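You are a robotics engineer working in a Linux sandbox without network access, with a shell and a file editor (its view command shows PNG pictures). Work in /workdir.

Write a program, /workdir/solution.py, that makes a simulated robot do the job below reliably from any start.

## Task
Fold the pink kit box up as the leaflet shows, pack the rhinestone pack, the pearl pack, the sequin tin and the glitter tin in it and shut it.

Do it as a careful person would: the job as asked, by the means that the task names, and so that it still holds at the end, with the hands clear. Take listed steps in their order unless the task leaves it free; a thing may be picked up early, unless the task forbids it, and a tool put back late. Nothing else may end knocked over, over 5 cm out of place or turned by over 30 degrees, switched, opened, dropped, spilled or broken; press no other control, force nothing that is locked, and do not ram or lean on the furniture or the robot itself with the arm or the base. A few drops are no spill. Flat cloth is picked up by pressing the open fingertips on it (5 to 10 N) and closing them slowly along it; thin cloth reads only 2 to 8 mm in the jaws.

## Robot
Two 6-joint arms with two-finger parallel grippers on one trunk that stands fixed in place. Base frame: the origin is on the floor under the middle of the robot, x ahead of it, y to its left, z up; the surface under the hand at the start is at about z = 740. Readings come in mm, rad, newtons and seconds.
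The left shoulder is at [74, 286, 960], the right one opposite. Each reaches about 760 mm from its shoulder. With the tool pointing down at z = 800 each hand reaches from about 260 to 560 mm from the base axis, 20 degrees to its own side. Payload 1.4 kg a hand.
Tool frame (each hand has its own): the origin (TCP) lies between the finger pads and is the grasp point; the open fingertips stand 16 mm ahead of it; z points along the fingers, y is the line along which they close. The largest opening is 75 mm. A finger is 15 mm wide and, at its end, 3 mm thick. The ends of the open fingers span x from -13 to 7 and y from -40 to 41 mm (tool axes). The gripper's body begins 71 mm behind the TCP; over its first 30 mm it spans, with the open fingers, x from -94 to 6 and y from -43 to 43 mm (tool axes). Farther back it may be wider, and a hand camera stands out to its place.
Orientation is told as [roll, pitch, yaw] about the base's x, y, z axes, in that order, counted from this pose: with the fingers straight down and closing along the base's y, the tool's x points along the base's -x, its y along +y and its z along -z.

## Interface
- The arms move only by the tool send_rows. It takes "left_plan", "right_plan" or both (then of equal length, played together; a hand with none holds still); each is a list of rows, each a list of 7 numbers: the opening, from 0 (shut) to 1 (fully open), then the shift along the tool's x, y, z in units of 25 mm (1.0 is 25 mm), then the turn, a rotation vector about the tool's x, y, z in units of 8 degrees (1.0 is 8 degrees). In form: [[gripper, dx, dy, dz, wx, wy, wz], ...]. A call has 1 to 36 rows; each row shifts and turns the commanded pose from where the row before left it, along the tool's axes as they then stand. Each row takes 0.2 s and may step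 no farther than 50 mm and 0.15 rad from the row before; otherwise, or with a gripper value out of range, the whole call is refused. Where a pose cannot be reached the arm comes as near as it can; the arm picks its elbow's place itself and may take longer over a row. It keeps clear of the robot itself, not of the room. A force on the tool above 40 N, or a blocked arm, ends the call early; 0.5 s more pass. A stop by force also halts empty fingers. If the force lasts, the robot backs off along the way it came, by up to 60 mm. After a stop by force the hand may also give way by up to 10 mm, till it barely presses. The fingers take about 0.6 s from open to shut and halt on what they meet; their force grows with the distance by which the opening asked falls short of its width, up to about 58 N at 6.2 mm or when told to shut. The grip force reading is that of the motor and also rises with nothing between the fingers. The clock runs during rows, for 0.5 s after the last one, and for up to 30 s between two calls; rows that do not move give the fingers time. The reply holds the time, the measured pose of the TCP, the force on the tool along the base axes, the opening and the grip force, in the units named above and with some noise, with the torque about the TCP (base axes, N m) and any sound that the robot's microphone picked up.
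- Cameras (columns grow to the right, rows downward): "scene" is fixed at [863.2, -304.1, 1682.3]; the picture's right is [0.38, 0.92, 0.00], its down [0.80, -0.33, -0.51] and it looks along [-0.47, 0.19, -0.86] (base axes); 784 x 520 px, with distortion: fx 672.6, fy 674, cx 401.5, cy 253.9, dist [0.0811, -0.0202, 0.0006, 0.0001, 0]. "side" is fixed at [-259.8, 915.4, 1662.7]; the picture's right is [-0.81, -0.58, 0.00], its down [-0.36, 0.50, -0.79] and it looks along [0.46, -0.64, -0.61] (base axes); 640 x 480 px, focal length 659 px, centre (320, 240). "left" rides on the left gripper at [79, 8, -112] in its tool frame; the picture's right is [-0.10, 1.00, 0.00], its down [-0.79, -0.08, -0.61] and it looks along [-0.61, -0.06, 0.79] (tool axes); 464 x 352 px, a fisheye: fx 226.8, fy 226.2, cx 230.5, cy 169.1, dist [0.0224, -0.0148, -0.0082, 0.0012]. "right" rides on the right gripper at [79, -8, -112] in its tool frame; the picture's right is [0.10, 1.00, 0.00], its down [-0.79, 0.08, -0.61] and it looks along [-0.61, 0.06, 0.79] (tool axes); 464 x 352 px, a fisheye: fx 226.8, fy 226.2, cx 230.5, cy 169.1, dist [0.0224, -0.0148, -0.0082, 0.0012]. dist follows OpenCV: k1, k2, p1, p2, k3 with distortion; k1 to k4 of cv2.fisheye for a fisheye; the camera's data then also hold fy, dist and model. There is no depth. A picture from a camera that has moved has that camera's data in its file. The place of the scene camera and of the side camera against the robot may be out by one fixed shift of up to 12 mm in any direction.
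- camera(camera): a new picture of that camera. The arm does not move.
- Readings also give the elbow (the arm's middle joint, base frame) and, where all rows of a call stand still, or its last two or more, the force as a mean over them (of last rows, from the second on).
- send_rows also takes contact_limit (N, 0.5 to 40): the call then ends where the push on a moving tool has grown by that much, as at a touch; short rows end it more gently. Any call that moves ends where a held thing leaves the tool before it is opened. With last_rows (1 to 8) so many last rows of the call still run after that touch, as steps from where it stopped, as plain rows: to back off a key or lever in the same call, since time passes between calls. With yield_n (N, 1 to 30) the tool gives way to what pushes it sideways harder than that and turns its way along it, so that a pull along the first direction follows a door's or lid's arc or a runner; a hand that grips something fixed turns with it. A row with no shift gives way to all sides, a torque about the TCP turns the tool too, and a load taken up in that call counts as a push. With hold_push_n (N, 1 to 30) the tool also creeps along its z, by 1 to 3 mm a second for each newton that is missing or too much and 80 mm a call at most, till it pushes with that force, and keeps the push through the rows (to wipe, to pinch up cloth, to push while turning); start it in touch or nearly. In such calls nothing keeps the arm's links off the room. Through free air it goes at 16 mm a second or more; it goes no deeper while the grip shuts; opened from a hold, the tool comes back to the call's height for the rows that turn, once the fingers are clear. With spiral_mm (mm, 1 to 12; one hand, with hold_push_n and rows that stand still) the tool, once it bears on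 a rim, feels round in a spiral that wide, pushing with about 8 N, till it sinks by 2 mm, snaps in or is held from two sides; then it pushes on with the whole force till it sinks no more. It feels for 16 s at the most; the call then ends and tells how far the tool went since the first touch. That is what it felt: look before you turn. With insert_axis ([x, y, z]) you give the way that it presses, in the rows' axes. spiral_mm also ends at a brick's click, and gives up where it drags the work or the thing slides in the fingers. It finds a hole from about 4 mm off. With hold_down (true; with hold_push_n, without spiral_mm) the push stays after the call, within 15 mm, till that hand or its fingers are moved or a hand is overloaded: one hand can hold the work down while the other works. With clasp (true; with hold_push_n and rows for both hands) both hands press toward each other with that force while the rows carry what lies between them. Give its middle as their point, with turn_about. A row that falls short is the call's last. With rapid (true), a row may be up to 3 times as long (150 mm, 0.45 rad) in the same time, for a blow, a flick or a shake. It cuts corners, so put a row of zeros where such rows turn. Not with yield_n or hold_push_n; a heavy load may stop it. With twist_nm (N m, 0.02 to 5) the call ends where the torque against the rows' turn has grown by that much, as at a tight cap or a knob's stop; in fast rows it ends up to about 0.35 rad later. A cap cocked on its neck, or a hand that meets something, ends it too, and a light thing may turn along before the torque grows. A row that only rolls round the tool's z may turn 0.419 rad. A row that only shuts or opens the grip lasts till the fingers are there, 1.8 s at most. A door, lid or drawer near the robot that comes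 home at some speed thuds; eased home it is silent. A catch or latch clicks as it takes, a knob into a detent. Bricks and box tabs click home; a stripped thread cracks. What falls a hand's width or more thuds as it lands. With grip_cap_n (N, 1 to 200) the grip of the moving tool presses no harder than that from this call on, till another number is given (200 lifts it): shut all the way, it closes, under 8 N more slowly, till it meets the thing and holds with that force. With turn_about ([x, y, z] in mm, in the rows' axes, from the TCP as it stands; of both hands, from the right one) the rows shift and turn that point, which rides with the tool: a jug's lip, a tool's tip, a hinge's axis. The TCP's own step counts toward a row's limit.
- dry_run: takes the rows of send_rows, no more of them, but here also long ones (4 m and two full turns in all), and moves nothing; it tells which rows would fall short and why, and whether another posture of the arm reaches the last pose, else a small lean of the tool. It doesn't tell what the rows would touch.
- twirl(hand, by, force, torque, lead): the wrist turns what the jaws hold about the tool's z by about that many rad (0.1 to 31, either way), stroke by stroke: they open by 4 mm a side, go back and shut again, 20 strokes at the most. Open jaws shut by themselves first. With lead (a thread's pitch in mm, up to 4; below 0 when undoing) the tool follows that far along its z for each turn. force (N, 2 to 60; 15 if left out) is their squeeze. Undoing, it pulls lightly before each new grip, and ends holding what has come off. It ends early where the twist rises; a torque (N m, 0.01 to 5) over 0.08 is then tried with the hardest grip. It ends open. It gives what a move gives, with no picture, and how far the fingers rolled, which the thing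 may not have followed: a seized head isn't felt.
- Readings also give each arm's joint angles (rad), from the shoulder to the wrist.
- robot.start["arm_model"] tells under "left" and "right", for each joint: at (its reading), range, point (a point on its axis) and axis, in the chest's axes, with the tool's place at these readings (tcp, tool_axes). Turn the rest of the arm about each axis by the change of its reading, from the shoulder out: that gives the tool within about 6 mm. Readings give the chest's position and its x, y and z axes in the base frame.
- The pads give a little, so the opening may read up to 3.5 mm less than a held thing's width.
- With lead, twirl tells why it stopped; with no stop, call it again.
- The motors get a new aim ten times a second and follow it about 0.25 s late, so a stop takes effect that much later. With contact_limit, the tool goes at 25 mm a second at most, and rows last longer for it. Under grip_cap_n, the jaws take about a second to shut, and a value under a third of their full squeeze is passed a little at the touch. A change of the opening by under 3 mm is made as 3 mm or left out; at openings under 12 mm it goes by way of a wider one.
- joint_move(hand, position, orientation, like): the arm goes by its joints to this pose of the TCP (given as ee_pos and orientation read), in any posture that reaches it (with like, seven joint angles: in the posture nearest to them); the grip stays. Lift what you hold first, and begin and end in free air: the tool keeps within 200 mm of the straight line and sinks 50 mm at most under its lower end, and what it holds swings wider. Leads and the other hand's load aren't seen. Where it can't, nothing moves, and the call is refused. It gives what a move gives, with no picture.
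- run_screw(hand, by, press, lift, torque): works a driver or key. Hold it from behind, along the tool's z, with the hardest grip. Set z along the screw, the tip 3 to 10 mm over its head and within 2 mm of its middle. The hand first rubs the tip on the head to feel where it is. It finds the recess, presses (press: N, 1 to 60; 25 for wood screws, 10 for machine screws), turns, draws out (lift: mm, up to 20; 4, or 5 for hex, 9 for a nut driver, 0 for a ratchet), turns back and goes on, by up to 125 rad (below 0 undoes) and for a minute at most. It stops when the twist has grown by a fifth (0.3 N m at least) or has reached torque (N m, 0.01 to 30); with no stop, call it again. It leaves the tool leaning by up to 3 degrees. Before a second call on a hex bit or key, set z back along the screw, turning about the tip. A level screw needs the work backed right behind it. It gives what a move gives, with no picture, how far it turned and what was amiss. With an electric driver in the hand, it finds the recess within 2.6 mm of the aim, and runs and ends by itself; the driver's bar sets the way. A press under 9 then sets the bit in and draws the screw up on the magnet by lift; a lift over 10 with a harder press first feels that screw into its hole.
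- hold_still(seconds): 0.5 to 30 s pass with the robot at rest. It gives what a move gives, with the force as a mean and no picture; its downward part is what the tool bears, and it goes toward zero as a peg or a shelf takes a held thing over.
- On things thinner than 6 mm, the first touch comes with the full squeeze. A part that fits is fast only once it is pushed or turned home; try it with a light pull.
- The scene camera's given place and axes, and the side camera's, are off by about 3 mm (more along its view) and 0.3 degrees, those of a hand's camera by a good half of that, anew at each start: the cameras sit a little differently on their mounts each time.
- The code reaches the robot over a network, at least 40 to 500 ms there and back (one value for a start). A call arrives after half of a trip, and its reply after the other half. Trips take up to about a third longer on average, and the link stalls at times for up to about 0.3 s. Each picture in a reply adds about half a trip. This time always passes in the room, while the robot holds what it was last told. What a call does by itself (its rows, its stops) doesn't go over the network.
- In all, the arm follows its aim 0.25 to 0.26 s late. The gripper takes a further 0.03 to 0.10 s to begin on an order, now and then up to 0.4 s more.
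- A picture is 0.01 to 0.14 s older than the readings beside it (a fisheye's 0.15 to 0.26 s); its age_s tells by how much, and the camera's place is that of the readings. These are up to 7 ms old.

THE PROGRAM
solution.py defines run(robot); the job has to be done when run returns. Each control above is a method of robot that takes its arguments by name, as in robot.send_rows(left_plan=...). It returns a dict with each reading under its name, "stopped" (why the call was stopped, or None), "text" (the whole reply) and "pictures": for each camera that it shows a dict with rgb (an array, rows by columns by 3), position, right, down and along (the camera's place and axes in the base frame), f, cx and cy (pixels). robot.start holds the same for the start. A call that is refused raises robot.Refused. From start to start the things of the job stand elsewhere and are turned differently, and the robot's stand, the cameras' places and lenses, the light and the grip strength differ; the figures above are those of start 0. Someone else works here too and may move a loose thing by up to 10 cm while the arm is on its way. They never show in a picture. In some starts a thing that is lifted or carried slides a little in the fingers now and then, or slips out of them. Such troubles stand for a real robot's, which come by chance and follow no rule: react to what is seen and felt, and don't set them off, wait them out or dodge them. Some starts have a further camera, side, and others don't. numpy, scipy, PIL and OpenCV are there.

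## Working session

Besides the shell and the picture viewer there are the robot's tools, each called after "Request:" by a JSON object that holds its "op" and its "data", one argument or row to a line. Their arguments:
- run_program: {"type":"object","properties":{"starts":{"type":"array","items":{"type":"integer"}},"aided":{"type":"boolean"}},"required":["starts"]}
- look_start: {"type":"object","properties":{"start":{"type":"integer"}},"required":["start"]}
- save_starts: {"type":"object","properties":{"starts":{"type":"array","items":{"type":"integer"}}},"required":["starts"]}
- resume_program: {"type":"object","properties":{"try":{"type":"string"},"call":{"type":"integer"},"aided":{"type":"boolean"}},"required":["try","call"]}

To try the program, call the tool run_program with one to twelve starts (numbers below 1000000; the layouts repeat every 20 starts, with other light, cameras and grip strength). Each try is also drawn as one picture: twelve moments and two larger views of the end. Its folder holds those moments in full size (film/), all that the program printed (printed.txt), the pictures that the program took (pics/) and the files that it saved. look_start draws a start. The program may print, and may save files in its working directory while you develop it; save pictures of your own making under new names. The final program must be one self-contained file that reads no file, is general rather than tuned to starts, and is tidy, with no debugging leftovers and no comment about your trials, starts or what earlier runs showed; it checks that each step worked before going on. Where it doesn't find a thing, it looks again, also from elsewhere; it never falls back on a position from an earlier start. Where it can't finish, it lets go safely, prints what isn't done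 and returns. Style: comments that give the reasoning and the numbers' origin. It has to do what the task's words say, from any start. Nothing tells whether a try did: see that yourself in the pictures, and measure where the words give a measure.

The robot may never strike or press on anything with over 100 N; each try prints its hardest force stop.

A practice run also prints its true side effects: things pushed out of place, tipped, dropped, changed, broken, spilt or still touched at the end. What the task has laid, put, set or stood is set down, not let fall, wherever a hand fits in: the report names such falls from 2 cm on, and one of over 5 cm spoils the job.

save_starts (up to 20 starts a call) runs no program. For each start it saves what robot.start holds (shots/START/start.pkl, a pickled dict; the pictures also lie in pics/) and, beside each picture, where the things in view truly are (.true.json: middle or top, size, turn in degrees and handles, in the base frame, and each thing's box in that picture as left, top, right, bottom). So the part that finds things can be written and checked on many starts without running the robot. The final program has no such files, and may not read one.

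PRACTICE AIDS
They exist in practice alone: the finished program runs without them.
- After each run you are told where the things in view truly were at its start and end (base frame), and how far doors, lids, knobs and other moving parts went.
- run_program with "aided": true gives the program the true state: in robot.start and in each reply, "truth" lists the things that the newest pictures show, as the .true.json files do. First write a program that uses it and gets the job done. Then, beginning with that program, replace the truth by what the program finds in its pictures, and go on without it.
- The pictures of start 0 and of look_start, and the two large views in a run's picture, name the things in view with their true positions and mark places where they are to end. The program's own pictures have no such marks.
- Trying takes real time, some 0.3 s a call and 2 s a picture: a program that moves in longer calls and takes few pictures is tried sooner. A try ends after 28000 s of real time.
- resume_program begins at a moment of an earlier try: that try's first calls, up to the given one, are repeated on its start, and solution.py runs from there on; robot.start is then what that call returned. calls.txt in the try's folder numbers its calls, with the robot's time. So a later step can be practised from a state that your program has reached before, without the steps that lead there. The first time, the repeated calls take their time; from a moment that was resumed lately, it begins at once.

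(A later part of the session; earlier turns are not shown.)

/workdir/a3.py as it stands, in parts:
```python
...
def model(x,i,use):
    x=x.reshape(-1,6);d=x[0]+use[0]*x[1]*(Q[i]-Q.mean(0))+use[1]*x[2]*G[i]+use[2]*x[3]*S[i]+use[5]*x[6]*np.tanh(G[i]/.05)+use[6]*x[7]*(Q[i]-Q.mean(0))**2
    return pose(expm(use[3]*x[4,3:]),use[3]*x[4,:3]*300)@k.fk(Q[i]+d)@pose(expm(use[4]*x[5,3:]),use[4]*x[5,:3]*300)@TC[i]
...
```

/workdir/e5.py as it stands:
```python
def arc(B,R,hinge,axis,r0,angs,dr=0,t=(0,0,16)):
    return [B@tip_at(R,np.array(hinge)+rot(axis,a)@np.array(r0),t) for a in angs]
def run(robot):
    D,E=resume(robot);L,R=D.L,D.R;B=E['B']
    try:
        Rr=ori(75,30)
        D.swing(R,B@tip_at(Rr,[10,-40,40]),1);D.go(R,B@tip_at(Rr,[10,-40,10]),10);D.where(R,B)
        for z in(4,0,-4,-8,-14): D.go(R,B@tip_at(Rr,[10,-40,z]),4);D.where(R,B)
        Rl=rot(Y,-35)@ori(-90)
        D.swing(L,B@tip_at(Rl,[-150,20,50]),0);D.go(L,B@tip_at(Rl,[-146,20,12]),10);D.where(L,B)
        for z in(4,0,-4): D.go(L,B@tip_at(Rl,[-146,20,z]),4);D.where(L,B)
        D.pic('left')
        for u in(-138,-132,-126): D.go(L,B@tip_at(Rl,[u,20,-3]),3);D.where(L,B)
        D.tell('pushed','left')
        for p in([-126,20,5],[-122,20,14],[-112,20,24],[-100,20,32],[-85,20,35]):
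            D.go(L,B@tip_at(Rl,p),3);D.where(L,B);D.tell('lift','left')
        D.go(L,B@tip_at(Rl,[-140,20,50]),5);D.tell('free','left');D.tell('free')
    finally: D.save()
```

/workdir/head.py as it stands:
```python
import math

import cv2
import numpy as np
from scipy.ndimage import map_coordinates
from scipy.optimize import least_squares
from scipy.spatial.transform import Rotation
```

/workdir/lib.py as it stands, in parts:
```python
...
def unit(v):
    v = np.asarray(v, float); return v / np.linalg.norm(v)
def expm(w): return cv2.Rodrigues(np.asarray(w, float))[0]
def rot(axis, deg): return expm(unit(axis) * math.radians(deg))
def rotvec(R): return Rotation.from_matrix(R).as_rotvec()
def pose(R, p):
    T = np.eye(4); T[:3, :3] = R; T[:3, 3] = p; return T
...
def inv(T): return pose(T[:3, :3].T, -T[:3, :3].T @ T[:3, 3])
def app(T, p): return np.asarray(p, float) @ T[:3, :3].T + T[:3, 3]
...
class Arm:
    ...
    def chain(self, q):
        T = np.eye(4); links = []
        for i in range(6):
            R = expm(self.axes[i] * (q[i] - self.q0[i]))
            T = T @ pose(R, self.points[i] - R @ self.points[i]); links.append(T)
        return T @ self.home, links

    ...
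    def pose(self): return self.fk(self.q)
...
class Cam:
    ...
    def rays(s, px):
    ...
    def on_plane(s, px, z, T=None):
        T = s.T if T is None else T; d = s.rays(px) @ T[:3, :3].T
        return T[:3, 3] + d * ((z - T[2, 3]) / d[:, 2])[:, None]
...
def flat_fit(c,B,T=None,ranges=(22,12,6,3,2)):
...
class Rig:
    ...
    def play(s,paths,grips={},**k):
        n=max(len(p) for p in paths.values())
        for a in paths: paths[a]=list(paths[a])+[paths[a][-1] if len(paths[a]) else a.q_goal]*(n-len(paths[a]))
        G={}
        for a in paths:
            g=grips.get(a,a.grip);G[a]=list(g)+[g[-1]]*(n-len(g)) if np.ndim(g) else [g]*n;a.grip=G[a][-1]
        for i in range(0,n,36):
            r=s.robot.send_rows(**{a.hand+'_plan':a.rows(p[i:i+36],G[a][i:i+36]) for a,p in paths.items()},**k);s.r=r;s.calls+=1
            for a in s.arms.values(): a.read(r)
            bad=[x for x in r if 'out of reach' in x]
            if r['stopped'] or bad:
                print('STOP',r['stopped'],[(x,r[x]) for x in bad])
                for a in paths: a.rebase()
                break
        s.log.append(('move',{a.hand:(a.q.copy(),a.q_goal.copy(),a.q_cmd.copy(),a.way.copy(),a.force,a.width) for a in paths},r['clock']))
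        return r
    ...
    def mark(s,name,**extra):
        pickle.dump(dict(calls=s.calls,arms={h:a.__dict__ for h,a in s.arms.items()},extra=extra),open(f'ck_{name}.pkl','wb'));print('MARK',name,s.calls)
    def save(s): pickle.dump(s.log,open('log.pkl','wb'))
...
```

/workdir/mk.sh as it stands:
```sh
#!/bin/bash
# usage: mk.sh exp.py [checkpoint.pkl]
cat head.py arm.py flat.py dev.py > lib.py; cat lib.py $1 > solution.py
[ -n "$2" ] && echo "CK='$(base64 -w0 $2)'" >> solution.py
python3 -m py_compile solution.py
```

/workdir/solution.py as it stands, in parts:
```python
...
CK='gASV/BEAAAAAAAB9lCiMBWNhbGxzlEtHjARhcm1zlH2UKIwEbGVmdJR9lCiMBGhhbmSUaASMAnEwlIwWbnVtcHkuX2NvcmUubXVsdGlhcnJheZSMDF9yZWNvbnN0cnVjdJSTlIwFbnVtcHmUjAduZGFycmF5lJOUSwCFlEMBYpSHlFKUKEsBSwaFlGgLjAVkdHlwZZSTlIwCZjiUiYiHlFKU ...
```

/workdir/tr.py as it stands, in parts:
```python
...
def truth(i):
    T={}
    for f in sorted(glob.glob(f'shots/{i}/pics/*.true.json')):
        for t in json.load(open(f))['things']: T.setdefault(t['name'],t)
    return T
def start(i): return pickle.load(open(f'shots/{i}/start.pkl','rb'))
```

```bash
cd /workdir; cat > a7.py <<'E'
from lib import *; from tr import *
np.set_printoptions(precision=2)
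D=pickle.load(open('caldata.pkl','rb'))
def grav(a,q):
    T,Ls=a.chain(q);P=[app(L,p) for L,p in zip(Ls,a.points)];A=[L[:3,:3]@x for L,x in zip(Ls,a.axes)]
    pts=[(P[1]+P[2])/2,(P[2]+P[3])/2,P[4],app(T,[-40,0,-90])];ms=[1.4,1.0,.8,.9];first=[1,2,3,5]
    return np.array([sum(m*9.81*np.cross(p-P[i],[0,0,-1])@A[i]/1000 for p,m,f in zip(pts,ms,first) if i<=f) for i in range(6)])
names=['off','base','brot','tool','trot','scale','grav','back','len','gsign']
sig=dict(off=[.07]*6,base=[40]*3,brot=[.01]*3,tool=[1.5]*3,trot=[.01]*3,scale=[.01]*6,grav=[.003]*3+[.01]*3,back=[.003]*6,len=[2]*4,gsign=[.003]*6)
for k,v in D.items():
    a=Arm(start(k[0]),k[1]);G=[grav(a,s[0]) for s in v];Gm=np.mean(G,0);print(k)
    for use in(['off','base'],['off','base','tool','trot'],['off','base','tool','trot','brot'],['off','base','tool','trot','scale'],['off','base','tool','trot','grav'],['off','base','tool','trot','back'],['off','base','tool','trot','len'],['off','base','tool','trot','gsign'],names):
        def un(x):
            p={n:np.zeros(len(sig[n])) for n in names};i=0
            for n in use: p[n]=x[i:i+len(sig[n])]*sig[n];i+=len(sig[n])
            return p
        def mod(p,q,g,w):
            T,Ls=a.chain(q+p['off']+p['scale']*(q-a.q0)+p['grav']*(g-Gm)+p['back']*w+p['gsign']*np.tanh(g/.05))
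            for i in range(4): T[:3,3]+=p['len'][i]*Ls[i][:3,:3]@unit(a.points[i+1]-a.points[i])
            return pose(expm(p['brot']),p['base'])@T@pose(expm(p['trot']),p['tool'])
        def f(x):
            p=un(x);o=[]
            for (q,T,W,w),g in zip(v,G):
                d=inv(T)@mod(p,q,g,w);o.append(W@np.r_[d[:3,3],rotvec(d[:3,:3])]/.2)
            return np.r_[np.concatenate(o),x]
        r=least_squares(f,np.zeros(sum(len(sig[n]) for n in use)),loss='soft_l1',f_scale=2);p=un(r.x)
        e=np.array([(mod(p,q,g,w)-T)[:3,3] for (q,T,W,w),g in zip(v,G)])
        print('  ',use[-1] if len(use)<9 else 'all',round(r.cost),'rms',np.sqrt((e**2).mean(0)),'at start',(mod(p,a.q,grav(a,a.q),0)-a.chain(a.q)[0])[:3,3].round(1), np.degrees(p[use[-1]]) if use[-1] in('back','grav','scale','gsign') else '')
    print('  ',{n:(p[n] if n in('base','tool','len') else np.degrees(p[n])).round(1).tolist() for n in names[:5]})
E
python3 a7.py;  python3 -c "
from lib import *; from tr import *
o=[]
for i in range(20):
    s=start(i);b=truth(i)['pink kit box'];B=pose(rot(Z,b['yaw']),b['centre'][:2]+[750.5]);c=Cam(s['pictures']['left']);a=Arm(s,'left');f=flat_fit(c,B,ranges=(30,20,12,6,3,2))
    if f and f['res']<.3: E=f['T']@inv(c.T);o.append((i,((E@a.pose)-a.pose)[:3,3].round().astype(int).tolist(),round(np.degrees(np.linalg.norm(rotvec(E[:3,:3]))),1).item()))
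print(o)"
```

```text
(10, 'right')
   base 643 rms [2.22 2.32 1.74] at start [  0.7 -10.9   2.4] 
   trot 506 rms [1.84 2.23 1.68] at start [ 2.8 -9.3  7. ] 
   brot 488 rms [1.51 2.14 1.59] at start [ 0.6 -9.1  6.8] 
   scale 392 rms [1.49 2.19 1.39] at start [ 1.4 -7.5  0.8] [-0.29 -0.78 -0.98 -0.34 -0.44 -0.24]
   grav 413 rms [1.49 2.22 1.38] at start [-1.4 -8.5  3.2] [-0.    0.03  0.27  0.03  0.53  0.17]
   back 320 rms [1.15 1.56 1.4 ] at start [ -0.9 -10.8   4.9] [-0.19 -0.04 -0.17 -0.16 -0.09 -0.06]
   len 427 rms [1.47 2.23 1.41] at start [-0.9 -6.9  1.1] 
   gsign 503 rms [1.89 2.16 1.66] at start [ 2.8 -9.2  6.9] [-0.    0.   -0.    0.01  0.05  0.23]
   all 271 rms [1.17 1.54 1.14] at start [-0.3 -7.1  3.5] [ 0.    0.    0.    0.01 -0.14 -0.5 ]
   {'off': [-0.4, 0.2, 1.0, 9.2, -2.9, -1.7], 'base': [35.9, -20.9, -0.5], 'brot': [-1.0, 0.2, 0.0], 'tool': [2.0, -1.2, -0.9], 'trot': [-0.3, -0.5, 0.1]}
(10, 'left')
   base 249 rms [2.81 1.47 2.51] at start [ 7.1  7.5 -2.7] 
   trot 163 rms [2.04 1.54 1.94] at start [ 5.1  8.5 -1. ] 
   brot 137 rms [1.54 1.43 1.5 ] at start [ 3.3  8.5 -2.1] 
   scale 150 rms [1.83 1.76 1.91] at start [ 5.   9.6 -2. ] [-0.02 -0.01 -0.35 -0.44 -0.35 -0.03]
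   grav 148 rms [2.01 1.61 1.92] at start [ 4.7  9.9 -1.2] [-0.    0.05 -0.    0.33  0.86  0.08]
   back 127 rms [1.98 1.28 1.91] at start [ 5.3  8.  -1.2] [-0.11 -0.1  -0.06 -0.06  0.03 -0.02]
   len 156 rms [1.74 1.75 1.87] at start [ 5.2  9.5 -1.7] 
   gsign 161 rms [2.06 1.57 1.95] at start [ 5.1  8.6 -1. ] [0.   0.   0.   0.05 0.01 0.2 ]
   all 56 rms [1.34 0.98 1.33] at start [ 3.2  7.8 -2.8] [0.   0.   0.   0.03 0.1  0.17]
   {'off': [0.3, 1.2, 0.5, 1.1, 0.3, -2.6], 'base': [25.5, -0.9, 0.9], 'brot': [-0.2, -1.1, -0.0], 'tool': [-0.2, 1.2, -0.2], 'trot': [-0.1, -0.1, -0.1]}
(19, 'left')
   base 566 rms [1.95 2.4  1.68] at start [ 1.1  8.3 -0. ] 
   trot 295 rms [1.74 1.66 1.18] at start [1.6 8.3 2.6] 
   brot 211 rms [1.17 1.54 0.89] at start [0.  9.8 2.7] 
   scale 226 rms [1.27 1.32 1.08] at start [0.8 9.9 1.7] [-0.33  0.12 -0.33 -0.41  0.31 -0.14]
   grav 230 rms [1.55 1.3  1.16] at start [0.6 9.8 2.5] [ 0.    0.08 -0.02  0.37 -0.06  0.44]
   back 238 rms [1.59 1.35 1.13] at start [0.6 7.9 3. ] [-0.18 -0.04 -0.01 -0.06 -0.01 -0.03]
   len 229 rms [1.21 1.34 1.18] at start [ 0.8 10.3  1.9] 
   gsign 262 rms [1.64 1.61 1.18] at start [1.2 8.1 2.6] [ 0.    0.    0.    0.21 -0.04  0.57]
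   all 65 rms [0.95 0.67 0.75] at start [-1.3 10.8  2.3] [ 0.    0.    0.    0.09  0.09 -0.06]
   {'off': [-0.6, 0.3, 0.5, 3.4, -2.3, 1.9], 'base': [28.3, -4.6, -6.7], 'brot': [-0.6, -0.7, -0.0], 'tool': [1.8, 0.8, -3.5], 'trot': [0.0, 0.0, -0.1]}
[(0, [1, 2, -2], 2.3), (1, [-1, -1, 2], 5.3), (2, [2, 6, -1], 4.2), (3, [0, -1, 0], 5.0), (4, [-5, 3, 1], 3.2), (5, [4, 4, -3], 2.9), (6, [7, 12, -3], 3.2), (7, [2, 3, -2], 6.6), (8, [7, 10, -4], 2.9), (9, [0, -2, -5], 2.0), (10, [3, 9, -2], 3.6), (11, [1, 9, 3], 2.6), (12, [0, -1, -1], 2.0), (13, [3, 6, -2], 2.3), (14, [2, 7, -1], 4.4), (15, [0, -6, -3], 4.4), (16, [5, 7, -1], 5.3), (17, [2, 8, -3], 3.7), (18, [2, 2, 1], 2.4), (19, [1, 11, 3], 5.1)]
```

```bash
cd /workdir; python3 -c "
from lib import *; from tr import *
def tri(obs):
    A=0;b=0
    for i,px in obs:
        c=Cam(start(i)['pictures']['scene']);d=c.T[:3,:3]@c.rays([px])[0];M=np.eye(3)-np.outer(d,d);A=A+M;b=b+M@c.T[:3,3]
    return np.linalg.solve(A,b)
print(tri([(10,(706,337)),(19,(339,445)),(11,(557,339))]),tri([(10,(697,369)),(11,(557,389))]))
for i in range(20):
    for f in glob.glob(f'shots/{i}/pics/*.true.json'):
        for t in json.load(open(f))['things']:
            if 'leaf' in t['name']: print(i,t)
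c=Cam(start(10)['pictures']['scene']);print(c.on_plane([(326,377),(203,445)],741))
for z in (980,1000,1020): print(c.on_plane([(87,143),(203,293)],z))
"
```

```text
[159.8 417.  849.3] [172.9 433.5 807.5]
[[574.3 115.5 741. ]
 [761.2 126.5 741. ]]
[[ 744.6 -339.5  980. ]
 [ 711.2  123.6  980. ]]
[[ 746.8 -292.6 1000. ]
 [ 715.1  148.5 1000. ]]
[[ 749.1 -245.8 1020. ]
 [ 719.   173.4 1020. ]]
```

```bash
cd /workdir; cp arm.py arm_old.py; cat > geo.py <<'E'
# ---------------------------------------------------------------- geometry

X, Y, Z = np.eye(3)
DOWN = np.diag([-1.0, 1.0, -1.0])  # the tool's axes at orientation [0, 0, 0]


class Failed(Exception):
    """A step cannot be done, or did not work."""


def unit(v):
    v = np.asarray(v, float)
    return v / np.linalg.norm(v, axis=-1, keepdims=True)


def expm(w):
    return Rotation.from_rotvec(w).as_matrix()


def rotvec(R):
    return Rotation.from_matrix(R).as_rotvec()


def spin(axis, angle):
    """Rotation(s) about the x, y or z axis (0, 1, 2), in rad."""
    angle = np.asarray(angle, float)
    R = np.zeros(angle.shape + (3, 3))
    i, j = (axis + 1) % 3, (axis + 2) % 3
    R[..., axis, axis] = 1
    R[..., i, i] = R[..., j, j] = np.cos(angle)
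    R[..., j, i] = np.sin(angle)
    R[..., i, j] = -R[..., j, i]
    return R


def rot(axis, degrees):
    return expm(np.multiply.outer(np.radians(degrees), unit(axis)))


def pose(R, p):
    R, p = np.asarray(R, float), np.asarray(p, float)
    T = np.zeros(np.broadcast_shapes(R.shape[:-2], p.shape[:-1]) + (4, 4))
    T[..., :3, :3], T[..., :3, 3], T[..., 3, 3] = R, p, 1
    return T


def shift(p):
    return pose(np.eye(3), p)


def twist(x):
    return pose(expm(x[3:]), x[:3])


def inv(T):
    R = np.swapaxes(T[..., :3, :3], -1, -2)
    return pose(R, -(R @ T[..., :3, 3:])[..., 0])


def app(T, p):
    """Point(s) p moved by the pose(s) T."""
    p = np.asarray(p, float)
    if p.ndim == 1:
        return T[..., :3, :3] @ p + T[..., :3, 3]
    return p @ np.swapaxes(T[..., :3, :3], -1, -2) + T[..., None, :3, 3]


def square(M):
    """The rotation nearest to a matrix of rounded axes."""
    U, _, V = np.linalg.svd(M)
    return U @ V


def between(A, B, t):
    """Pose(s) at the fraction(s) t of the straight way from A to B."""
    turn = np.multiply.outer(t, rotvec(A[:3, :3].T @ B[:3, :3]))
    return pose(A[:3, :3] @ expm(turn), A[:3, 3] + np.multiply.outer(t, B[:3, 3] - A[:3, 3]))


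def gap(A, B):
    """Distance (mm) and angle (rad) between two poses."""
    return np.linalg.norm(A[:3, 3] - B[:3, 3]), np.linalg.norm(rotvec(A[:3, :3].T @ B[:3, :3]))


def heading(v):
    return math.degrees(math.atan2(v[1], v[0]))


def wrap(degrees):
    return (degrees + 180) % 360 - 180


E
cat > arm.py <<'E'
# ---------------------------------------------------------------- the arms

JOINTS = [0, 1, 3, 4, 5, 6]  # the third of the seven readings is a dummy

# The readings come from the motors, so the true hand lies elsewhere. What explains that, with the
# spread expected of each part: joint zeros, joint scales, sag (rad per m of lever), backlash,
# the place of the arm's foot and that of the tool.
ERROR_SPREAD = np.r_[[0.03, 0.03, 0.03, 0.07, 0.05, 0.05], [0.008] * 6, [0.01, 0.02, 0.02, 0.08, 0.08, 0.08],
                     [0.0015] * 6, [25.0] * 3, [0.012] * 3, [1.5] * 3, [0.006] * 3]
ERROR_MEAN = np.r_[[0, 0.01, 0.01, 0.04, 0, 0], [0] * 12, [-0.0027, -0.001, -0.001, -0.0015, -0.0005, -0.0005],
                   [20, 0, 0], [0] * 9]

# Balls that cover an arm: link (upper arm, forearm, two wrist links), place on the link, radius.
ARM_BALLS = np.array([
    [1, 130, 0, 0, 35], [1, 200, 0, 0, 35], [1, 264, 0, 0, 45], [2, 40, 0, 40, 40], [2, 90, 0, 38, 32],
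    [2, 140, 0, 22, 35], [2, 195, 0, 12, 32], [2, 255, 0, -2, 49], [3, 39, 0, -26, 28], [3, 70, 0, -79, 34],
    [3, 19, 0, -79, 31], [4, 0, 0, 0, 33], [4, 0, 0, -32, 32]], float)
# Balls that cover the hand, in tool axes: place, radius, and how the ball moves with the jaws.
HAND_BALLS = np.array(
    [[-42, 0, -108, 32, 0], [84, 0, -116, 14, 0], [55, 0, -122, 8, 0], [25, 0, -128, 8, 0]]
    + [[x, s * y, z, r, s * jaw] for s in (1, -1) for x, y, z, r, jaw in [
        (-78, 27, -86, 17, 0), (-44, 27, -86, 17, 0), (-10, 27, -86, 17, 0),
        (-6, 14, -58, 14, 1), (-32, 13, -58, 14, 1), (-58, 11, -60, 13, 1), (-84, 9, -62, 11, 1),
        (-4, 9, -34, 10, 1), (-22, 8, -32, 10, 1), (-40, 7, -40, 9, 1),
        (0, 5, -14, 6, 1), (-12, 5, -14, 6, 1), (-24, 5, -17, 6, 1), (1, 3, 0, 4, 1), (-13, 3, -1, 4, 1)]], float)


class Arm:
    """One arm: its kinematics, its errors as far as they are known, and what it was last told."""

    def __init__(self, start, hand):
        self.hand, self.side = hand, 1 if hand == "left" else -1
        self.take_model(start["arm_model"][hand], pose(square(np.array(start["chest axes"]).T), start["chest position"]))
        self.set_errors(np.zeros(len(ERROR_MEAN)))
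        self.lag = np.array([5, 13, 11, 13, 10, 9]) / 1000  # rad that friction holds each joint back
        self.droop = np.zeros(6)
        self.grip = 1.0
        self.way = np.zeros(6)  # the way each joint last turned
        self.shots = []
        self.read(start)
        self.rebase()

    def take_model(self, model, chest):
        """Brings the given joints into the form: yaw, three pitches in one plane, swing, roll."""
        points = app(chest, np.array(model["point"])[JOINTS])
        axes = unit(np.array(model["axis"])[JOINTS] @ chest[:3, :3].T)
        tool = chest @ pose(square(np.array(model["tool_axes"]).T), model["tcp"])
        self.q0, self.limits = np.array(model["at"])[JOINTS], np.array(model["range"])[JOINTS]
        out = np.cross(axes[1], Z)
        out *= np.sign(out @ (points[3] - points[0]))
        self.foot = points[0] * [1, 1, 0]
        plane = pose(spin(2, math.atan2(out[1], out[0])), self.foot)
        p, a, tool = app(inv(plane), points), axes @ plane[:3, :3], inv(plane) @ tool
        forward = a[4] * np.sign(a[4] @ (p[4] - p[3]))
        wrist = p[4] + forward * (forward @ (p[5] - p[4]))  # where the last two axes cross
        pitch = [math.atan2(-v[2], v[0]) for v in (p[2] - p[1], p[3] - p[2], forward)]
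        hand = spin(1, -pitch[2]) @ tool[:3, :3] @ DOWN
        self.t0 = np.array([math.atan2(out[1], out[0]), pitch[0], pitch[1] - pitch[0], pitch[2] - pitch[1],
                            math.atan2(-hand[1, 2], hand[2, 2]), math.atan2(-hand[0, 1], hand[0, 0])])
        self.sign = np.sign([a[0, 2], a[1, 1], a[2, 1], a[3, 1], a[4] @ forward, -a[5] @ tool[:3, 2]])
        self.steps = np.array([self.foot, p[1] * [1, 0, 1], X * np.linalg.norm(p[2] - p[1]), X * np.linalg.norm(p[3] - p[2]),
                               spin(1, -pitch[2]) @ (wrist - p[3]) * [1, 0, 1], np.zeros(3)])
        self.tool = np.eye(4)
        self.tool = inv(self.links(self.q0)[5]) @ plane @ tool

    def set_errors(self, e):
        self.errors = e
        self.backlash = e[18:24]
        self.foot_error = shift(self.foot + 900 * Z) @ twist(e[24:30]) @ shift(-self.foot - 900 * Z)
        self.tool_error = twist(e[30:36])

    def read(self, reply):
        self.motors = np.array(reply[self.hand + "_joint angles"])[JOINTS]
        self.width = reply[self.hand + "_width"]
        self.force = np.array(reply[self.hand + "_force"])

    def rebase(self):
        """After a stop the robot takes the measured pose as its command."""
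        self.q_goal = self.q
        self.q_command = self.motors.copy()
        self.command = self.nominal(self.motors)

    @property
    def q(self):
        return self.motors + self.backlash * self.way

    @property
    def pose(self):
        return self.fk(self.q)

    @property
    def goal(self):
        return self.fk(self.q_goal)

    def links(self, q):
        t = self.t0 + self.sign * (np.asarray(q) - self.q0)
        frames, T = [], np.eye(4)
        for i, axis in enumerate((2, 1, 1, 1, 0, 2)):
            T = T @ pose(spin(axis, t[..., i]), self.steps[i])
            frames.append(T)
        return frames

    def nominal(self, q):
        """The tool's pose as the robot reckons it."""
        return self.links(q)[5] @ self.tool

    def levers(self, q):
        """Lever (m) of the hand's weight about each joint."""
        frames = self.links(q)
        weight = app(frames[5] @ self.tool, [-35, 0, -110])
        return self.sign * np.stack([(np.cross(weight - T[..., :3, 3], -Z) * T[..., :3, axis]).sum(-1)
                                     for T, axis in zip(frames, (2, 1, 1, 1, 0, 2))], -1) / 1000

    def bend(self, q):
        e = self.errors
        return e[:6] + e[6:12] * (q - self.q0) + e[12:18] * self.levers(q)

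    def true_links(self, q):
        return [self.foot_error @ T for T in self.links(q + self.bend(q))]

    def fk(self, q):
        """The tool's true pose."""
        return self.true_links(q)[5] @ self.tool @ self.tool_error

    def ik(self, G):
        """Joint angles for true pose(s), and how far (rad) they stay from the joints' ends."""
        F = inv(self.foot_error) @ G @ inv(self.tool @ self.tool_error)
        w = F[..., :3, 3] - self.foot
        yaw = np.arctan2(w[..., 1], w[..., 0])
        R = spin(2, -yaw) @ F[..., :3, :3]
        pitch = np.arctan2(R[..., 0, 2], R[..., 2, 2])
        swing = np.arcsin(np.clip(-R[..., 1, 2], -1, 1))
        roll = np.arctan2(R[..., 1, 0], R[..., 1, 1])
        offset = spin(1, pitch) @ self.steps[4] + self.steps[1]
        out, down = np.hypot(w[..., 0], w[..., 1]) - offset[..., 0], offset[..., 2] - w[..., 2]
        l1, l2 = self.steps[2, 0], self.steps[3, 0]
        stretch = (out ** 2 + down ** 2 - l1 ** 2 - l2 ** 2) / (2 * l1 * l2)
        elbow = np.arccos(np.clip(stretch, -1, 1))
        shoulder = np.arctan2(down, out) - np.arctan2(l2 * np.sin(elbow), l1 + l2 * np.cos(elbow))
        t = np.stack([yaw, shoulder, elbow, pitch - shoulder - elbow, swing, roll], -1)
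        true = self.q0 + self.sign * (t - self.t0)
        q = true - self.bend(true - self.bend(true))
        spare = np.minimum(q - self.limits[:, 0], self.limits[:, 1] - q).min(-1)
        return q, np.minimum(spare, 3 * (0.97 - stretch))  # a straight elbow counts as an end

    def balls(self, q, width, nominal=False):
        """Middles and radii of the balls that cover arm and hand."""
        frames = self.links(q) if nominal else self.true_links(q)
        arm = [app(frames[int(b[0])], b[1:4])[..., None, :] for b in ARM_BALLS]
        hand = HAND_BALLS[:, :3] + np.outer(HAND_BALLS[:, 4] * width / 2, Y)
        return np.concatenate(arm + [app(frames[5] @ self.tool, hand)], -2), np.r_[ARM_BALLS[:, 4], HAND_BALLS[:, 3]]

    def line(self, poses, step, start=None):
        """Joint angles, one set a row, along straight lines through these poses."""
        A, way = self.goal if start is None else start, []
        for B in poses:
            distance, angle = gap(A, B)
            n = max(1, math.ceil(distance / step - 0.05), math.ceil(angle / min(0.1, step / 100)))
            way.append(between(A, B, np.arange(1, n + 1) / n))
            A = B
        q, spare = self.ik(np.concatenate(way))
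        if spare.min() < 0.035:
            raise Failed(f"the {self.hand} arm does not reach {A[:3, 3].round()}")
        return list(q)

    def swing(self, q1, step=35, q0=None):
        """Joint angles, one set a row, straight in the joints."""
        q0 = self.q_goal if q0 is None else q0
        distance, angle = gap(self.fk(q0), self.fk(q1))
        n = max(1, math.ceil(1.2 * distance / step), math.ceil(angle / 0.09), math.ceil(np.abs(q1 - q0).max() / 0.1))
        return list(np.linspace(q0, q1, n + 1)[1:])

    def rows(self, path, grips):
        """Rows for these joint angles. Each joint is told more by what friction and backlash take."""
        rows = []
        for q, grip in zip(path, grips):
            self.way = np.clip(self.way + (q - self.q_goal) / 0.002, -1, 1)
            self.q_goal = q
            self.q_command = np.clip(q + (self.lag - self.backlash) * self.way + self.droop,
                                     self.limits[:, 0] + 0.02, self.limits[:, 1] - 0.02)
            T = self.nominal(self.q_command)
            distance, angle = gap(self.command, T)
            T = between(self.command, T, min(1, 49 / max(distance, 1e-6), 0.147 / max(angle, 1e-6)))
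            step, self.command = inv(self.command) @ T, T
            rows.append([float(v) for v in np.r_[grip, step[:3, 3] / 25, np.degrees(rotvec(step[:3, :3])) / 8]])
        return rows

    def calibrate(self):
        """Fits the errors to the shots: tool poses seen by the hand camera, each with its weight matrix."""
        motors, ways, seen, weights = (np.array(x) for x in zip(*self.shots))
        unseen, at_start = inv(seen), self.nominal(self.q0)[:3, 3]

        def misfit(x):
            self.set_errors(ERROR_MEAN + x * ERROR_SPREAD)
            T = self.fk(np.vstack([motors + self.backlash * ways, self.q0]))
            D = unseen @ T[:-1]
            e = weights @ np.concatenate([D[:, :3, 3], rotvec(D[:, :3, :3])], 1)[..., None]
            # In the start posture the fingertips are only some millimetres from their reading.
            return np.r_[e.ravel(), (T[-1, :3, 3] - at_start) / 7, x]

        fit = least_squares(misfit, (self.errors - ERROR_MEAN) / ERROR_SPREAD, loss="soft_l1", f_scale=2.5)
        return np.linalg.norm(misfit(fit.x)[:6 * len(seen)].reshape(-1, 6), axis=1)


E
cat > camc.py <<'E'
# ---------------------------------------------------------------- cameras

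class Cam:
    """One picture with its lens. T is the camera's pose (right, down, along), at first as given."""

    def __init__(self, picture):
        self.rgb = picture["rgb"]
        self.f = np.array([picture["f"], picture.get("fy", picture["f"])])
        self.c = np.array([picture["cx"], picture["cy"]])
        self.fisheye = picture.get("model") == "fisheye"
        self.dist = np.array(picture.get("dist", np.zeros(5)), float)
        axes = np.column_stack([picture["right"], picture["down"], picture["along"]])
        self.T = pose(square(axes), picture["position"])

    def project(self, points, T=None):
        p = app(inv(self.T if T is None else T), np.atleast_2d(points))
        k = self.dist
        if self.fisheye:
            r = np.hypot(p[..., 0], p[..., 1]) + 1e-9
            t = np.arctan2(r, p[..., 2])
            t2 = np.minimum(t * t, 2.0)
            scale = t * (1 + t2 * (k[0] + t2 * (k[1] + t2 * (k[2] + t2 * k[3])))) / r
            return p[..., :2] * scale[..., None] * self.f + self.c
        depth = np.maximum(p[..., 2], 1.0)
        x, y = p[..., 0] / depth, p[..., 1] / depth
        r2 = np.minimum(x * x + y * y, 1.5)
        scale = 1 + r2 * (k[0] + r2 * (k[1] + r2 * k[4]))
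        return np.stack([x * scale + 2 * k[2] * x * y + k[3] * (r2 + 2 * x * x),
                         y * scale + k[2] * (r2 + 2 * y * y) + 2 * k[3] * x * y], -1) * self.f + self.c

    def rays(self, pixels):
        """Unit directions, in the camera's axes, of these pixels."""
        n, k = (np.atleast_2d(pixels) - self.c) / self.f, self.dist
        if self.fisheye:
            r = t = np.linalg.norm(n, axis=1) + 1e-9
            for _ in range(8):
                t2 = np.minimum(t * t, 2.0)
                t = r / (1 + t2 * (k[0] + t2 * (k[1] + t2 * (k[2] + t2 * k[3]))))
            return np.column_stack([n * (np.sin(t) / r)[:, None], np.cos(t)])
        n = cv2.undistortPoints(n[:, None], np.eye(3), k)[:, 0]
        return unit(np.column_stack([n, np.ones(len(n))]))

    def on_plane(self, pixels, z):
        d = self.rays(pixels) @ self.T[:3, :3].T
        return self.T[:3, 3] + d * ((z - self.T[2, 3]) / d[:, 2])[:, None]


E
python3 - <<'E'
s=open('flat.py').read();s=s[:s.index('SIGMA=')]
s+='''
def weight(f,m):
    T=f['T']@inv(m);g=lambda x:((f['cam'].project(f['P'],T@twist(x)@m)-f['px'])*f['nn']).sum(1)
    e=g(np.zeros(6));ok=np.abs(e)<1;Jm=np.column_stack([(g(d)-e)/d.max() for d in np.eye(6)*[.1,.1,.1,.001,.001,.001]])[ok]
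    return T,np.linalg.cholesky(Jm.T@Jm/len(Jm)+1e-9*np.eye(6)).T/.2
'''
open('flat.py','w').write(s)
E
sed -i 's/cat head.py arm.py flat.py dev.py/cat head.py geo.py arm.py camc.py flat.py dev.py/' mk.sh; ./mk.sh e5.py; python3 -c "
from lib import *; from tr import *
import time
D=pickle.load(open('caldata.pkl','rb'))
for k,v in D.items():
    s=start(k[0]);a=Arm(s,k[1]);print((a.nominal(a.motors)[:3,3]-s[k[1]+'_ee_pos']),a.steps.tolist(),a.sign,a.tool[:3,3])
    a.shots=[(q,w,T,W/.2) for q,T,W,w in v[:10]];t=time.time();r=a.calibrate();print(r,time.time()-t)
    e=np.array([(a.fk(q+a.backlash*w)-T)[:3,3] for q,T,W,w in v[18:]]);print('test rms',np.sqrt((e**2).mean(0)))
    Q=np.array([x[0] for x in v]);print(np.abs(a.ik(a.fk(Q))[0]-Q).max()*1000)
"
```

```text
[ 0.8 -0.1  0.3] [[60.2, -299.9, 0.0], [20.02623055694907, 0.0, 960.0], [263.95670099468975, 0.0, 0.0], [252.26131292768613, 0.0, 0.0], [-0.013711886374053286, 0.0, -74.08900378738724], [0.0, 0.0, 0.0]] [ 1.  1.  1.  1. -1. -1.] [ -44.     0.  -166.2]
[1.3 1.7 1.7 3.9 2.3 0.9 2.  1.2 2.  1.3] 0.7174355983734131
test rms [1.7 2.3 2.1]
0.03444973693200737
[ 0.5 -0.1  0.1] [[60.2, 300.1, 0.0], [20.039188318694812, -0.0, 960.0], [263.9507719253724, 0.0, 0.0], [252.30136741603283, 0.0, 0.0], [0.04057724943221682, -0.0, -74.00138304706094], [0.0, 0.0, 0.0]] [-1.  1.  1.  1.  1.  1.] [ -44.     0.1 -166.3]
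[1.3 1.8 1.4 1.1 1.  0.7 1.  1.  0.7 1.3] 0.5278098583221436
test rms [1.6 1.3 1.7]
0.014899517266742102
[ 0.1  0.1 -0.3] [[60.1, 300.1, 0.0], [19.962442461352424, -0.0, 959.9], [264.00261362342616, 0.0, 0.0], [252.28305531684046, 0.0, 0.0], [-0.007960142888046558, 0.0, -74.01495096909011], [0.0, 0.0, 0.0]] [-1.  1.  1.  1.  1.  1.] [ -44.1    0.  -166.4]
[1.1 0.7 1.6 0.8 0.7 2.2 1.  1.5 1.6 1.4] 0.45412683486938477
test rms [1.  1.  0.6]
0.005623721382130853
```

```bash
cd /workdir; cat > dev.py <<'E'
import pickle
np.set_printoptions(precision=1,suppress=True,linewidth=200)
TIP=np.array([-2.5,0,16.])
def lean(x_heading,toward=0,by=0):
    """Tool axes: x points to x_heading, then the fingers are leaned so that they point toward that heading."""
    x_heading,toward,by=np.broadcast_arrays(*(np.radians(np.asarray(v,float)) for v in(x_heading,toward,by)))
    return spin(2,toward)@spin(1,-by)@spin(2,x_heading-toward+math.pi)@DOWN
def grid(*axes): return [g.ravel() for g in np.meshgrid(*axes,indexing='ij')]
def tip_at(R,p,t=TIP): return pose(R,np.asarray(p,float)-R@np.asarray(t,float))
NA=len(ARM_BALLS)
def apart(p,r,p2,r2):
    d=np.sqrt(np.maximum((p**2).sum(-1)[...,:,None]+(p2**2).sum(-1)[...,None,:]-2*p@np.swapaxes(p2,-1,-2),0))
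    return (d-r[:,None]-r2).min((-1,-2))
class Rig:
    def __init__(s,robot):
        s.robot=robot;st=robot.start;s.L=Arm(st,'left');s.R=Arm(st,'right');s.arms={'left':s.L,'right':s.R};s.log=[];s.r=robot.start;s.calls=0
    def other(s,a): return s.R if a is s.L else s.L
    def room(s,a,q,width):
        p,r=a.balls(q,width)
        bar=np.hypot(np.maximum(p[...,0]-162,0),np.maximum(p[...,2]-860,0))-r
        sh=np.hypot(p[...,0]-70,p[...,1]-a.side*295)-r-55
        b=app(inv(s.B0),p);leaf=(175-b[...,0])*.9+(b[...,2]+10)*.42-r
        floor=np.where(r>9,p[...,2]-r-752,99)
        return np.minimum(np.minimum(bar[...,7:].min(-1),sh[...,8:].min(-1)),np.minimum(leaf.min(-1),floor.min(-1)))
    def mutual(s,a,q,w,qo,wo):
        o=s.other(a);return np.minimum(apart(*a.balls(q,w),*o.balls(qo,wo)),apart(*[x[...,:NA+4,:] if x.ndim>1 else x[:NA+4] for x in a.balls(q,w,True)+o.balls(qo,wo,True)]))
    def choose(s,a,G,cost,width,others=None,wo=75,tag=''):
        """G: candidates x waypoints."""
        q,spare=a.ik(G);spare=spare.min(1);ok=np.flatnonzero(spare>.08)
        if not len(ok): raise Failed('no reach '+tag)
        c=s.room(a,q[ok],width).min(1);cost=np.broadcast_to(cost,spare.shape)
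        if others is not None:
            for qo in others: c=np.minimum(c,s.mutual(a,q[ok],width,qo,wo).min(1))
        score=cost[ok]+np.maximum(0,.3-spare[ok])*60+np.maximum(0,25-c)*.6+np.maximum(0,8-c)*10;i=np.argmin(score)
        print('   choose',tag,a.hand,len(ok),'clear',round(c[i]),'spare',round(spare[ok[i]],2),'cost',round(cost[ok[i]]))
        if c[i]<0: raise Failed('no room '+tag)
        return ok[i],q[ok[i]]
    def play(s,paths,grips={},**k):
        n=max(len(p) for p in paths.values())
        for a in paths: paths[a]=list(paths[a])+[paths[a][-1] if len(paths[a]) else a.q_goal]*(n-len(paths[a]))
        G={}
        for a in paths:
            g=grips.get(a,a.grip);G[a]=list(g)+[g[-1]]*(n-len(g)) if np.ndim(g) else [g]*n;a.grip=G[a][-1]
        for i in range(0,n,36):
            r=s.robot.send_rows(**{a.hand+'_plan':a.rows(p[i:i+36],G[a][i:i+36]) for a,p in paths.items()},**k);s.r=r;s.calls+=1
            for a in s.arms.values(): a.read(r)
            bad=[x for x in r if 'out of reach' in x]
            snd=[l for l in r['text'].split('\n') if not l.startswith(('left','right','chest','clock'))]
            if snd: print('TEXT',snd)
            if r['stopped'] or bad:
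                print('STOP',r['stopped'],[(x[:5],r[x][:90]) for x in bad])
                for a in paths: a.rebase()
                if bad: raise Failed('short')
                break
        s.log.append(('move',{a.hand:(a.motors.copy(),a.q_goal.copy(),a.q_command.copy(),a.way.copy(),a.force,a.width) for a in paths},r['clock']))
        return r
    def go(s,a,poses,step=30,g=None,**k):
        poses=np.reshape(poses,(-1,4,4))
        return s.play({a:a.line(poses,step)},{} if g is None else {a:g},**k)
    def travel(s,a,G,g=None,floor=815):
        """Up, over and down to G."""
        o=s.other(a);A=a.goal;best=None
        def low(T): p,r=a.balls(a.ik(T)[0],75);return (p[:,2]-r).min()
        for extra,aside in((0,0),(30,0),(0,60),(0,130),(60,60),(60,130),(0,200)):
            try:
                up=[shift(Z*max(0,floor+extra-low(T)))@T for T in(A,G)]
                q1,q2=a.ik(up[0])[0],a.ik(up[1])[0];mid=(q1+q2)/2;mid[0]+=a.sign[0]*a.side*aside/400
                for _ in range(12):
                    p,r=a.balls(mid,75)
                    if (p[:,2]-r).min()>floor+extra: break
                    mid[1]-=.04
                over=a.swing(mid,40,q1)+a.swing(q2,40,mid)
                path=(a.line([up[0]],25) if up[0][2,3]>A[2,3] else[])+over+(a.line([G],20,up[1]) if up[1][2,3]>G[2,3] else[])
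            except Failed: continue
            Q=np.array(over);w=max(a.width,75*(g or 0));c=min(s.room(a,Q,w).min(),s.mutual(a,Q,w,o.q,o.width).min())
            if best is None or c>best[0]+3: best=c,path
            if c>15: break
        if best is None or best[0]<0: raise Failed(f'no way {best and best[0]}')
        return s.play({a:best[1]},{} if g is None else {a:g})
    def park(s,a,g=None): return s.travel(a,pose(lean(180+a.side*10,a.side*10,10),[330,a.side*(380 if a.side<0 else 450),900]),g)
    def pic(s,c,tag=''):
        r=s.robot.camera(camera=c);s.calls+=1;s.truth={t['name'].replace('pink kit box','').strip():t for t in r.get('truth',[])}
        s.log.append(('pic',c,tag,r['pictures'][c],{h:(a.q.copy(),a.pose,a.width,a.motors.copy(),a.way.copy()) for h,a in s.arms.items()},s.truth));return Cam(r['pictures'][c])
    def tell(s,tag,c='scene'):
        s.pic(c,tag);T=s.truth;b=T.get('')
        if b: s.B=pose(rot(Z,b['yaw']),b['centre'][:2]+[750.5])
        print(tag,(b['centre'],b['yaw'],b['tilt']) if b else None,' '.join(''.join(w[0] for w in k.split())+'=%d'%t['now'] for k,t in T.items() if 'now' in t and abs(t['now'])>=1))
    def where(s,a,t=TIP):
        print('   ',a.hand[0],'tip',app(inv(s.B)@a.pose,t),'goal',app(inv(s.B)@a.goal,t),'F',a.force,'w',a.width)
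    def mark(s,name):
        d={k:v for k,v in s.__dict__.items() if k not in('robot','log','r','L','R','arms','truth')}
        pickle.dump(dict(rig=d,arms={h:a.__dict__ for h,a in s.arms.items()}),open(f'ck_{name}.pkl','wb'));print('MARK',name,s.calls)
    def save(s): pickle.dump(s.log,open('log.pkl','wb'))
def restore(c,robot=None):
    D=Rig.__new__(Rig);D.__dict__.update(c['rig']);D.robot=robot;D.log=[];D.arms={}
    for h,d in c['arms'].items(): a=Arm.__new__(Arm);a.__dict__=d;D.arms[h]=a
    D.L,D.R=D.arms['left'],D.arms['right'];return D
def resume(robot):
    import base64
    return restore(pickle.loads(base64.b64decode(CK)),robot)
def truth_box(T):
    t=[x for x in T if x['name']=='pink kit box'][0];return pose(rot(Z,t['yaw']),t['centre'][:2]+[750.5])
def shot(D,a,c,ranges=(22,12,6,3,2)):
    m=inv(a.nominal(a.motors))@c.T;f=flat_fit(c,D.B,a.pose@m,ranges)
    if f and f['res']<.4 and f['n']>60 and gap(f['T'],a.pose@m)[0]<45: a.shots.append((a.motors.copy(),a.way.copy(),*weight(f,m)));return a.calibrate()
def cal_all(D):
    rng=np.random.default_rng(0);B=D.B
    for a in(D.L,D.R): print(shot(D,a,Cam(D.robot.start['pictures'][a.hand]),(35,22,12,6,3,2)));a.rebase()
    for a,o in((D.R,D.L),(D.L,D.R)):
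        D.park(o);n=0
        while len(a.shots)<11 and n<3000:
            n+=1;h=150 if len(a.shots)<3 else rng.uniform(50,110);p=app(B,[rng.uniform(-130,130),rng.uniform(-150,200 if a.side>0 else 100),h]);az=heading(p-a.foot)
            G=pose(lean(az+180+rng.uniform(-80,80),az+rng.uniform(-70,70),rng.uniform(0,45)),p);q,sp=a.ik(G)
            if sp<.2 or min(D.room(a,q,75),D.mutual(a,q,75,o.q,75))<40: continue
            try: D.travel(a,G,floor=790)
            except Failed: continue
            D.go(a,a.goal);e=shot(D,a,D.pic(a.hand,'cal'))
        print(a.hand,'cal',e)
def hold(D,a,pts,others,wo,opening=1.0,depth=12):
    """Press the open fingertips on the card."""
    xh,tw,by,k=grid(np.arange(0,360,15),[0],[-10,0,10,20,30,40],np.arange(len(pts)));R=lean(xh,xh+180,by)
    G=np.stack([D.B@tip_at(R,np.c_[np.array(pts)[k],np.full(len(k),z)]) for z in(50,1.5)],1)
    i,q=D.choose(a,G,k*3+by*.05,75*opening,others,wo,'hold');print('   hold',pts[k[i]],xh[i],by[i])
    D.travel(a,G[i,0],opening);D.go(a,[shift(Z*8)@G[i,1]],12);D.go(a,shift(-Z*depth)@G[i,1],4);D.where(a)
E
cat > e4.py <<'E'
def run(robot):
    D=Rig(robot);L,R=D.L,D.R
    try:
        D.B=truth_box(robot.start['truth']);D.B0=D.B.copy();cal_all(D);D.park(L,0);D.mark('cal')
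        xh,tw,by=grid([90,-90],np.arange(-60,61,15),np.arange(0,41,5));Rl=lean(xh,tw,by)
        P=[[-146,30,40],[-146,30,-3],[-126,30,-3],[-85,30,35]]
        G=np.stack([D.B@tip_at(Rl,p) for p in P],1);i,q=D.choose(L,G,np.abs(by*np.cos(np.radians(tw))-25)*.5+np.abs(by*np.sin(np.radians(tw)))*.5,0);print(xh[i],tw[i],by[i]);Rl=Rl[i]
        hold(D,R,[[10,-40],[20,-60],[20,-110]],q,0)
        D.travel(L,G[i,0],0);D.go(L,D.B@tip_at(Rl,[-146,30,12]),10);D.where(L)
        for z in(4,0,-4): D.go(L,D.B@tip_at(Rl,[-146,30,z]),4);D.where(L)
        D.pic('left');D.mark('down')
        for u in(-138,-132,-126): D.go(L,D.B@tip_at(Rl,[u,30,-3]),3);D.where(L)
        D.tell('pushed','left')
        for p in([-126,30,5],[-122,30,14],[-112,30,24],[-100,30,32],[-85,30,35]):
            D.go(L,D.B@tip_at(Rl,p),3);D.where(L);D.tell('lift','left')
        D.go(L,D.B@tip_at(Rl,[-140,30,50]),5);D.tell('free','left');D.tell('free')
    finally: D.save()
E
./mk.sh e4.py
```

```text
(no output)
```

Request:
{"op": "run_program", "data": {
  "starts": [10],
  "aided": true
}}

```text
start 10: the program ran to its end; ended at 146 s after 89 calls; force stops 0; side effects: kit box roll is still touched; picture: runs/009_start10/film.png
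truly, at the start (base frame, mm): pink kit box middle [385.0, 65.0, 750.0], turned -1.0 degrees; rhinestone pack middle [365.0, -179.0, 758.0], turned 112.0 degrees; pink kit box inside top [385.0, 67.0, 752.0], turned -1.0 degrees; pearl pack middle [265.0, -118.0, 758.0], turned -83.0 degrees; sequin tin middle [279.0, -210.0, 758.0], turned -78.0 degrees; glitter tin middle [260.0, -299.0, 758.0], turned 15.0 degrees; pink kit box left side middle [277.0, 67.0, 750.0], turned to -0.0 degrees (shut 90.0, open 0.0); pink kit box left front ear middle [275.0, -46.0, 750.0], turned to -0.0 degrees (shut 90.0, open 0.0); pink kit box front wall middle [383.0, -48.0, 750.0], turned to -0.0 degrees (shut 90.0, open 0.0); teal project board middle [385.0, 67.0, 744.0], turned -91.0 degrees; pink kit box wall top middle [383.0, -78.0, 750.0], turned to -0.0 degrees (shut 90.0, open 0.0); pink kit box left back ear middle [278.0, 179.0, 750.0], turned to 0.0 degrees (shut 90.0, open 0.0); pink kit box inner wall middle [382.0, -107.0, 750.0], turned to -0.0 degrees (shut 90.0, open 0.0); pink kit box back wall middle [386.0, 179.0, 750.0], turned to -0.0 degrees (shut 90.0, open 0.0); pink kit box right side middle [493.0, 64.0, 750.0], turned to -0.0 degrees (shut 90.0, open 0.0); pink kit box right front ear middle [491.0, -49.0, 750.0], turned to -0.0 degrees (shut 90.0, open 0.0)
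truly, at the end (base frame, mm): pink kit box middle [386.0, 66.0, 751.0], turned -1.0 degrees; rhinestone pack middle [365.0, -179.0, 758.0], turned 112.0 degrees; pink kit box inside top [386.0, 68.0, 752.0], turned -1.0 degrees; pearl pack middle [265.0, -118.0, 758.0], turned -83.0 degrees; sequin tin middle [279.0, -210.0, 758.0], turned -78.0 degrees; glitter tin middle [260.0, -299.0, 758.0], turned 15.0 degrees; pink kit box front wall middle [383.0, -47.0, 751.0], turned to -0.1 degrees (shut 90.0, open 0.0); pink kit box wall top middle [383.0, -77.0, 750.0], turned to -0.1 degrees (shut 90.0, open 0.0); pink kit box inner wall middle [382.0, -106.0, 751.0], turned to 0.4 degrees (shut 90.0, open 0.0); pink kit box left side middle [278.0, 69.0, 751.0], turned to 1.0 degrees (shut 90.0, open 0.0); pink kit box right front ear middle [491.0, -49.0, 751.0], turned to 0.7 degrees (shut 90.0, open 0.0); pink kit box left back ear middle [280.0, 181.0, 751.0], turned to 0.0 degrees (shut 90.0, open 0.0); teal project board middle [385.0, 67.0, 744.0], turned -91.0 degrees; pink kit box left front ear middle [275.0, -44.0, 751.0], turned to 0.5 degrees (shut 90.0, open 0.0); pink kit box right side middle [494.0, 64.0, 751.0], turned to -0.0 degrees (shut 90.0, open 0.0); pink kit box back wall middle [388.0, 179.0, 751.0], turned to -0.0 degrees (shut 90.0, open 0.0)
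truly, parts that move: pink kit box left side turns from 90 (shut) to 0 (open) degrees: -0 at the start, -0 to 1.5 on the way, 1 at the end; pink kit box left front ear turns from 90 (shut) to 0 (open) degrees: -0 at the start, -0 to 0.5 on the way, 0.5 at the end; pink kit box front wall turns from 90 (shut) to 0 (open) degrees: -0 at the start, -0.1 to -0 on the way, -0.1 at the end; pink kit box wall top turns from 90 (shut) to 0 (open) degrees: -0 at the start, -0.1 to 0.2 on the way, -0.1 at the end; pink kit box left back ear turns from 90 (shut) to 0 (open) degrees: 0 at the start, 0 to 0 on the way, 0 at the end; pink kit box inner wall turns from 90 (shut) to 0 (open) degrees: -0 at the start, -0 to 0.4 on the way, 0.4 at the end; pink kit box back wall turns from 90 (shut) to 0 (open) degrees: -0 at the start, -0.9 to -0 on the way, -0 at the end; pink kit box right side turns from 90 (shut) to 0 (open) degrees: -0 at the start, -0 to -0 on the way, -0 at the end
[0.4]
[0.4]
right cal [1.3 1.5 2.3 2.  2.4 3.5 1.2 1.8 1.3 1.5 4.1]
left cal [1.4 0.7 1.  0.8 0.8 0.7 0.5 1.1 1.  0.9 0.5]
MARK cal 63
   choose  left 81 clear 23 spare 0.78 cost 10
90 0 5
   choose hold right 265 clear 27 spare 0.3 cost 8
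   hold [20, -110] 315 30
    r tip [  18.  -109.1    1.8] goal [  20.  -110.   -10.5] F [1.2 0.2 7.9] w 75.0
    l tip [-145.7   30.3   10.2] goal [-146.   30.   12.] F [-0.3  0.3  2.2] w 0.0
    l tip [-146.3   31.2    3.2] goal [-146.   30.    4.] F [-0.3  0.8  2.1] w 0.0
    l tip [-146.8   30.9   -0.5] goal [-146.   30.    0.] F [ 1.1 -0.3  3.3] w 0.0
    l tip [-146.2   31.2   -1. ] goal [-146.   30.   -4.] F [ 0.5 -0.2  5.9] w 0.0
MARK down 72
    l tip [-144.6   31.8   -1.2] goal [-138.   30.   -3.] F [-4.9  1.   4. ] w 0.0
    l tip [-138.7   33.3   -0.9] goal [-132.   30.   -3.] F [-2.2  1.6  1.3] w 0.0
    l tip [-135.3   33.4   -1.1] goal [-126.   30.   -3.] F [-3.6  2.2  3.6] w 0.0
pushed ([385.0, 66.0, 750.0], -1.0, 0) 
    l tip [-134.9   32.8    2.4] goal [-126.   30.    5.] F [-2.9 -1.6 -4.6] w 0.0
lift ([385.0, 66.0, 752.0], -1.0, 0) ls=1
    l tip [-126.    29.9   12.6] goal [-122.   30.   14.] F [-0.4  0.5 -1.4] w 0.0
lift ([386.0, 66.0, 751.0], -1.0, 0) ls=1
    l tip [-114.9   29.1   22. ] goal [-112.   30.   24.] F [ 0.  -0.1 -1.2] w 0.0
lift ([386.0, 66.0, 751.0], -1.0, 0) ls=1
    l tip [-100.8   30.3   31.5] goal [-100.   30.   32.] F [-1.9  1.1  0.7] w 0.0
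lift ([386.0, 66.0, 751.0], -1.0, 0) ls=1
    l tip [-86.4  29.8  34. ] goal [-85.  30.  35.] F [-1.6  1.8  0.6] w 0.0
lift ([386.0, 66.0, 751.0], -1.0, 0) ls=1
free ([386.0, 66.0, 751.0], -1.0, 0) ls=1
free ([386.0, 66.0, 751.0], -1.0, 0) ls=1
```

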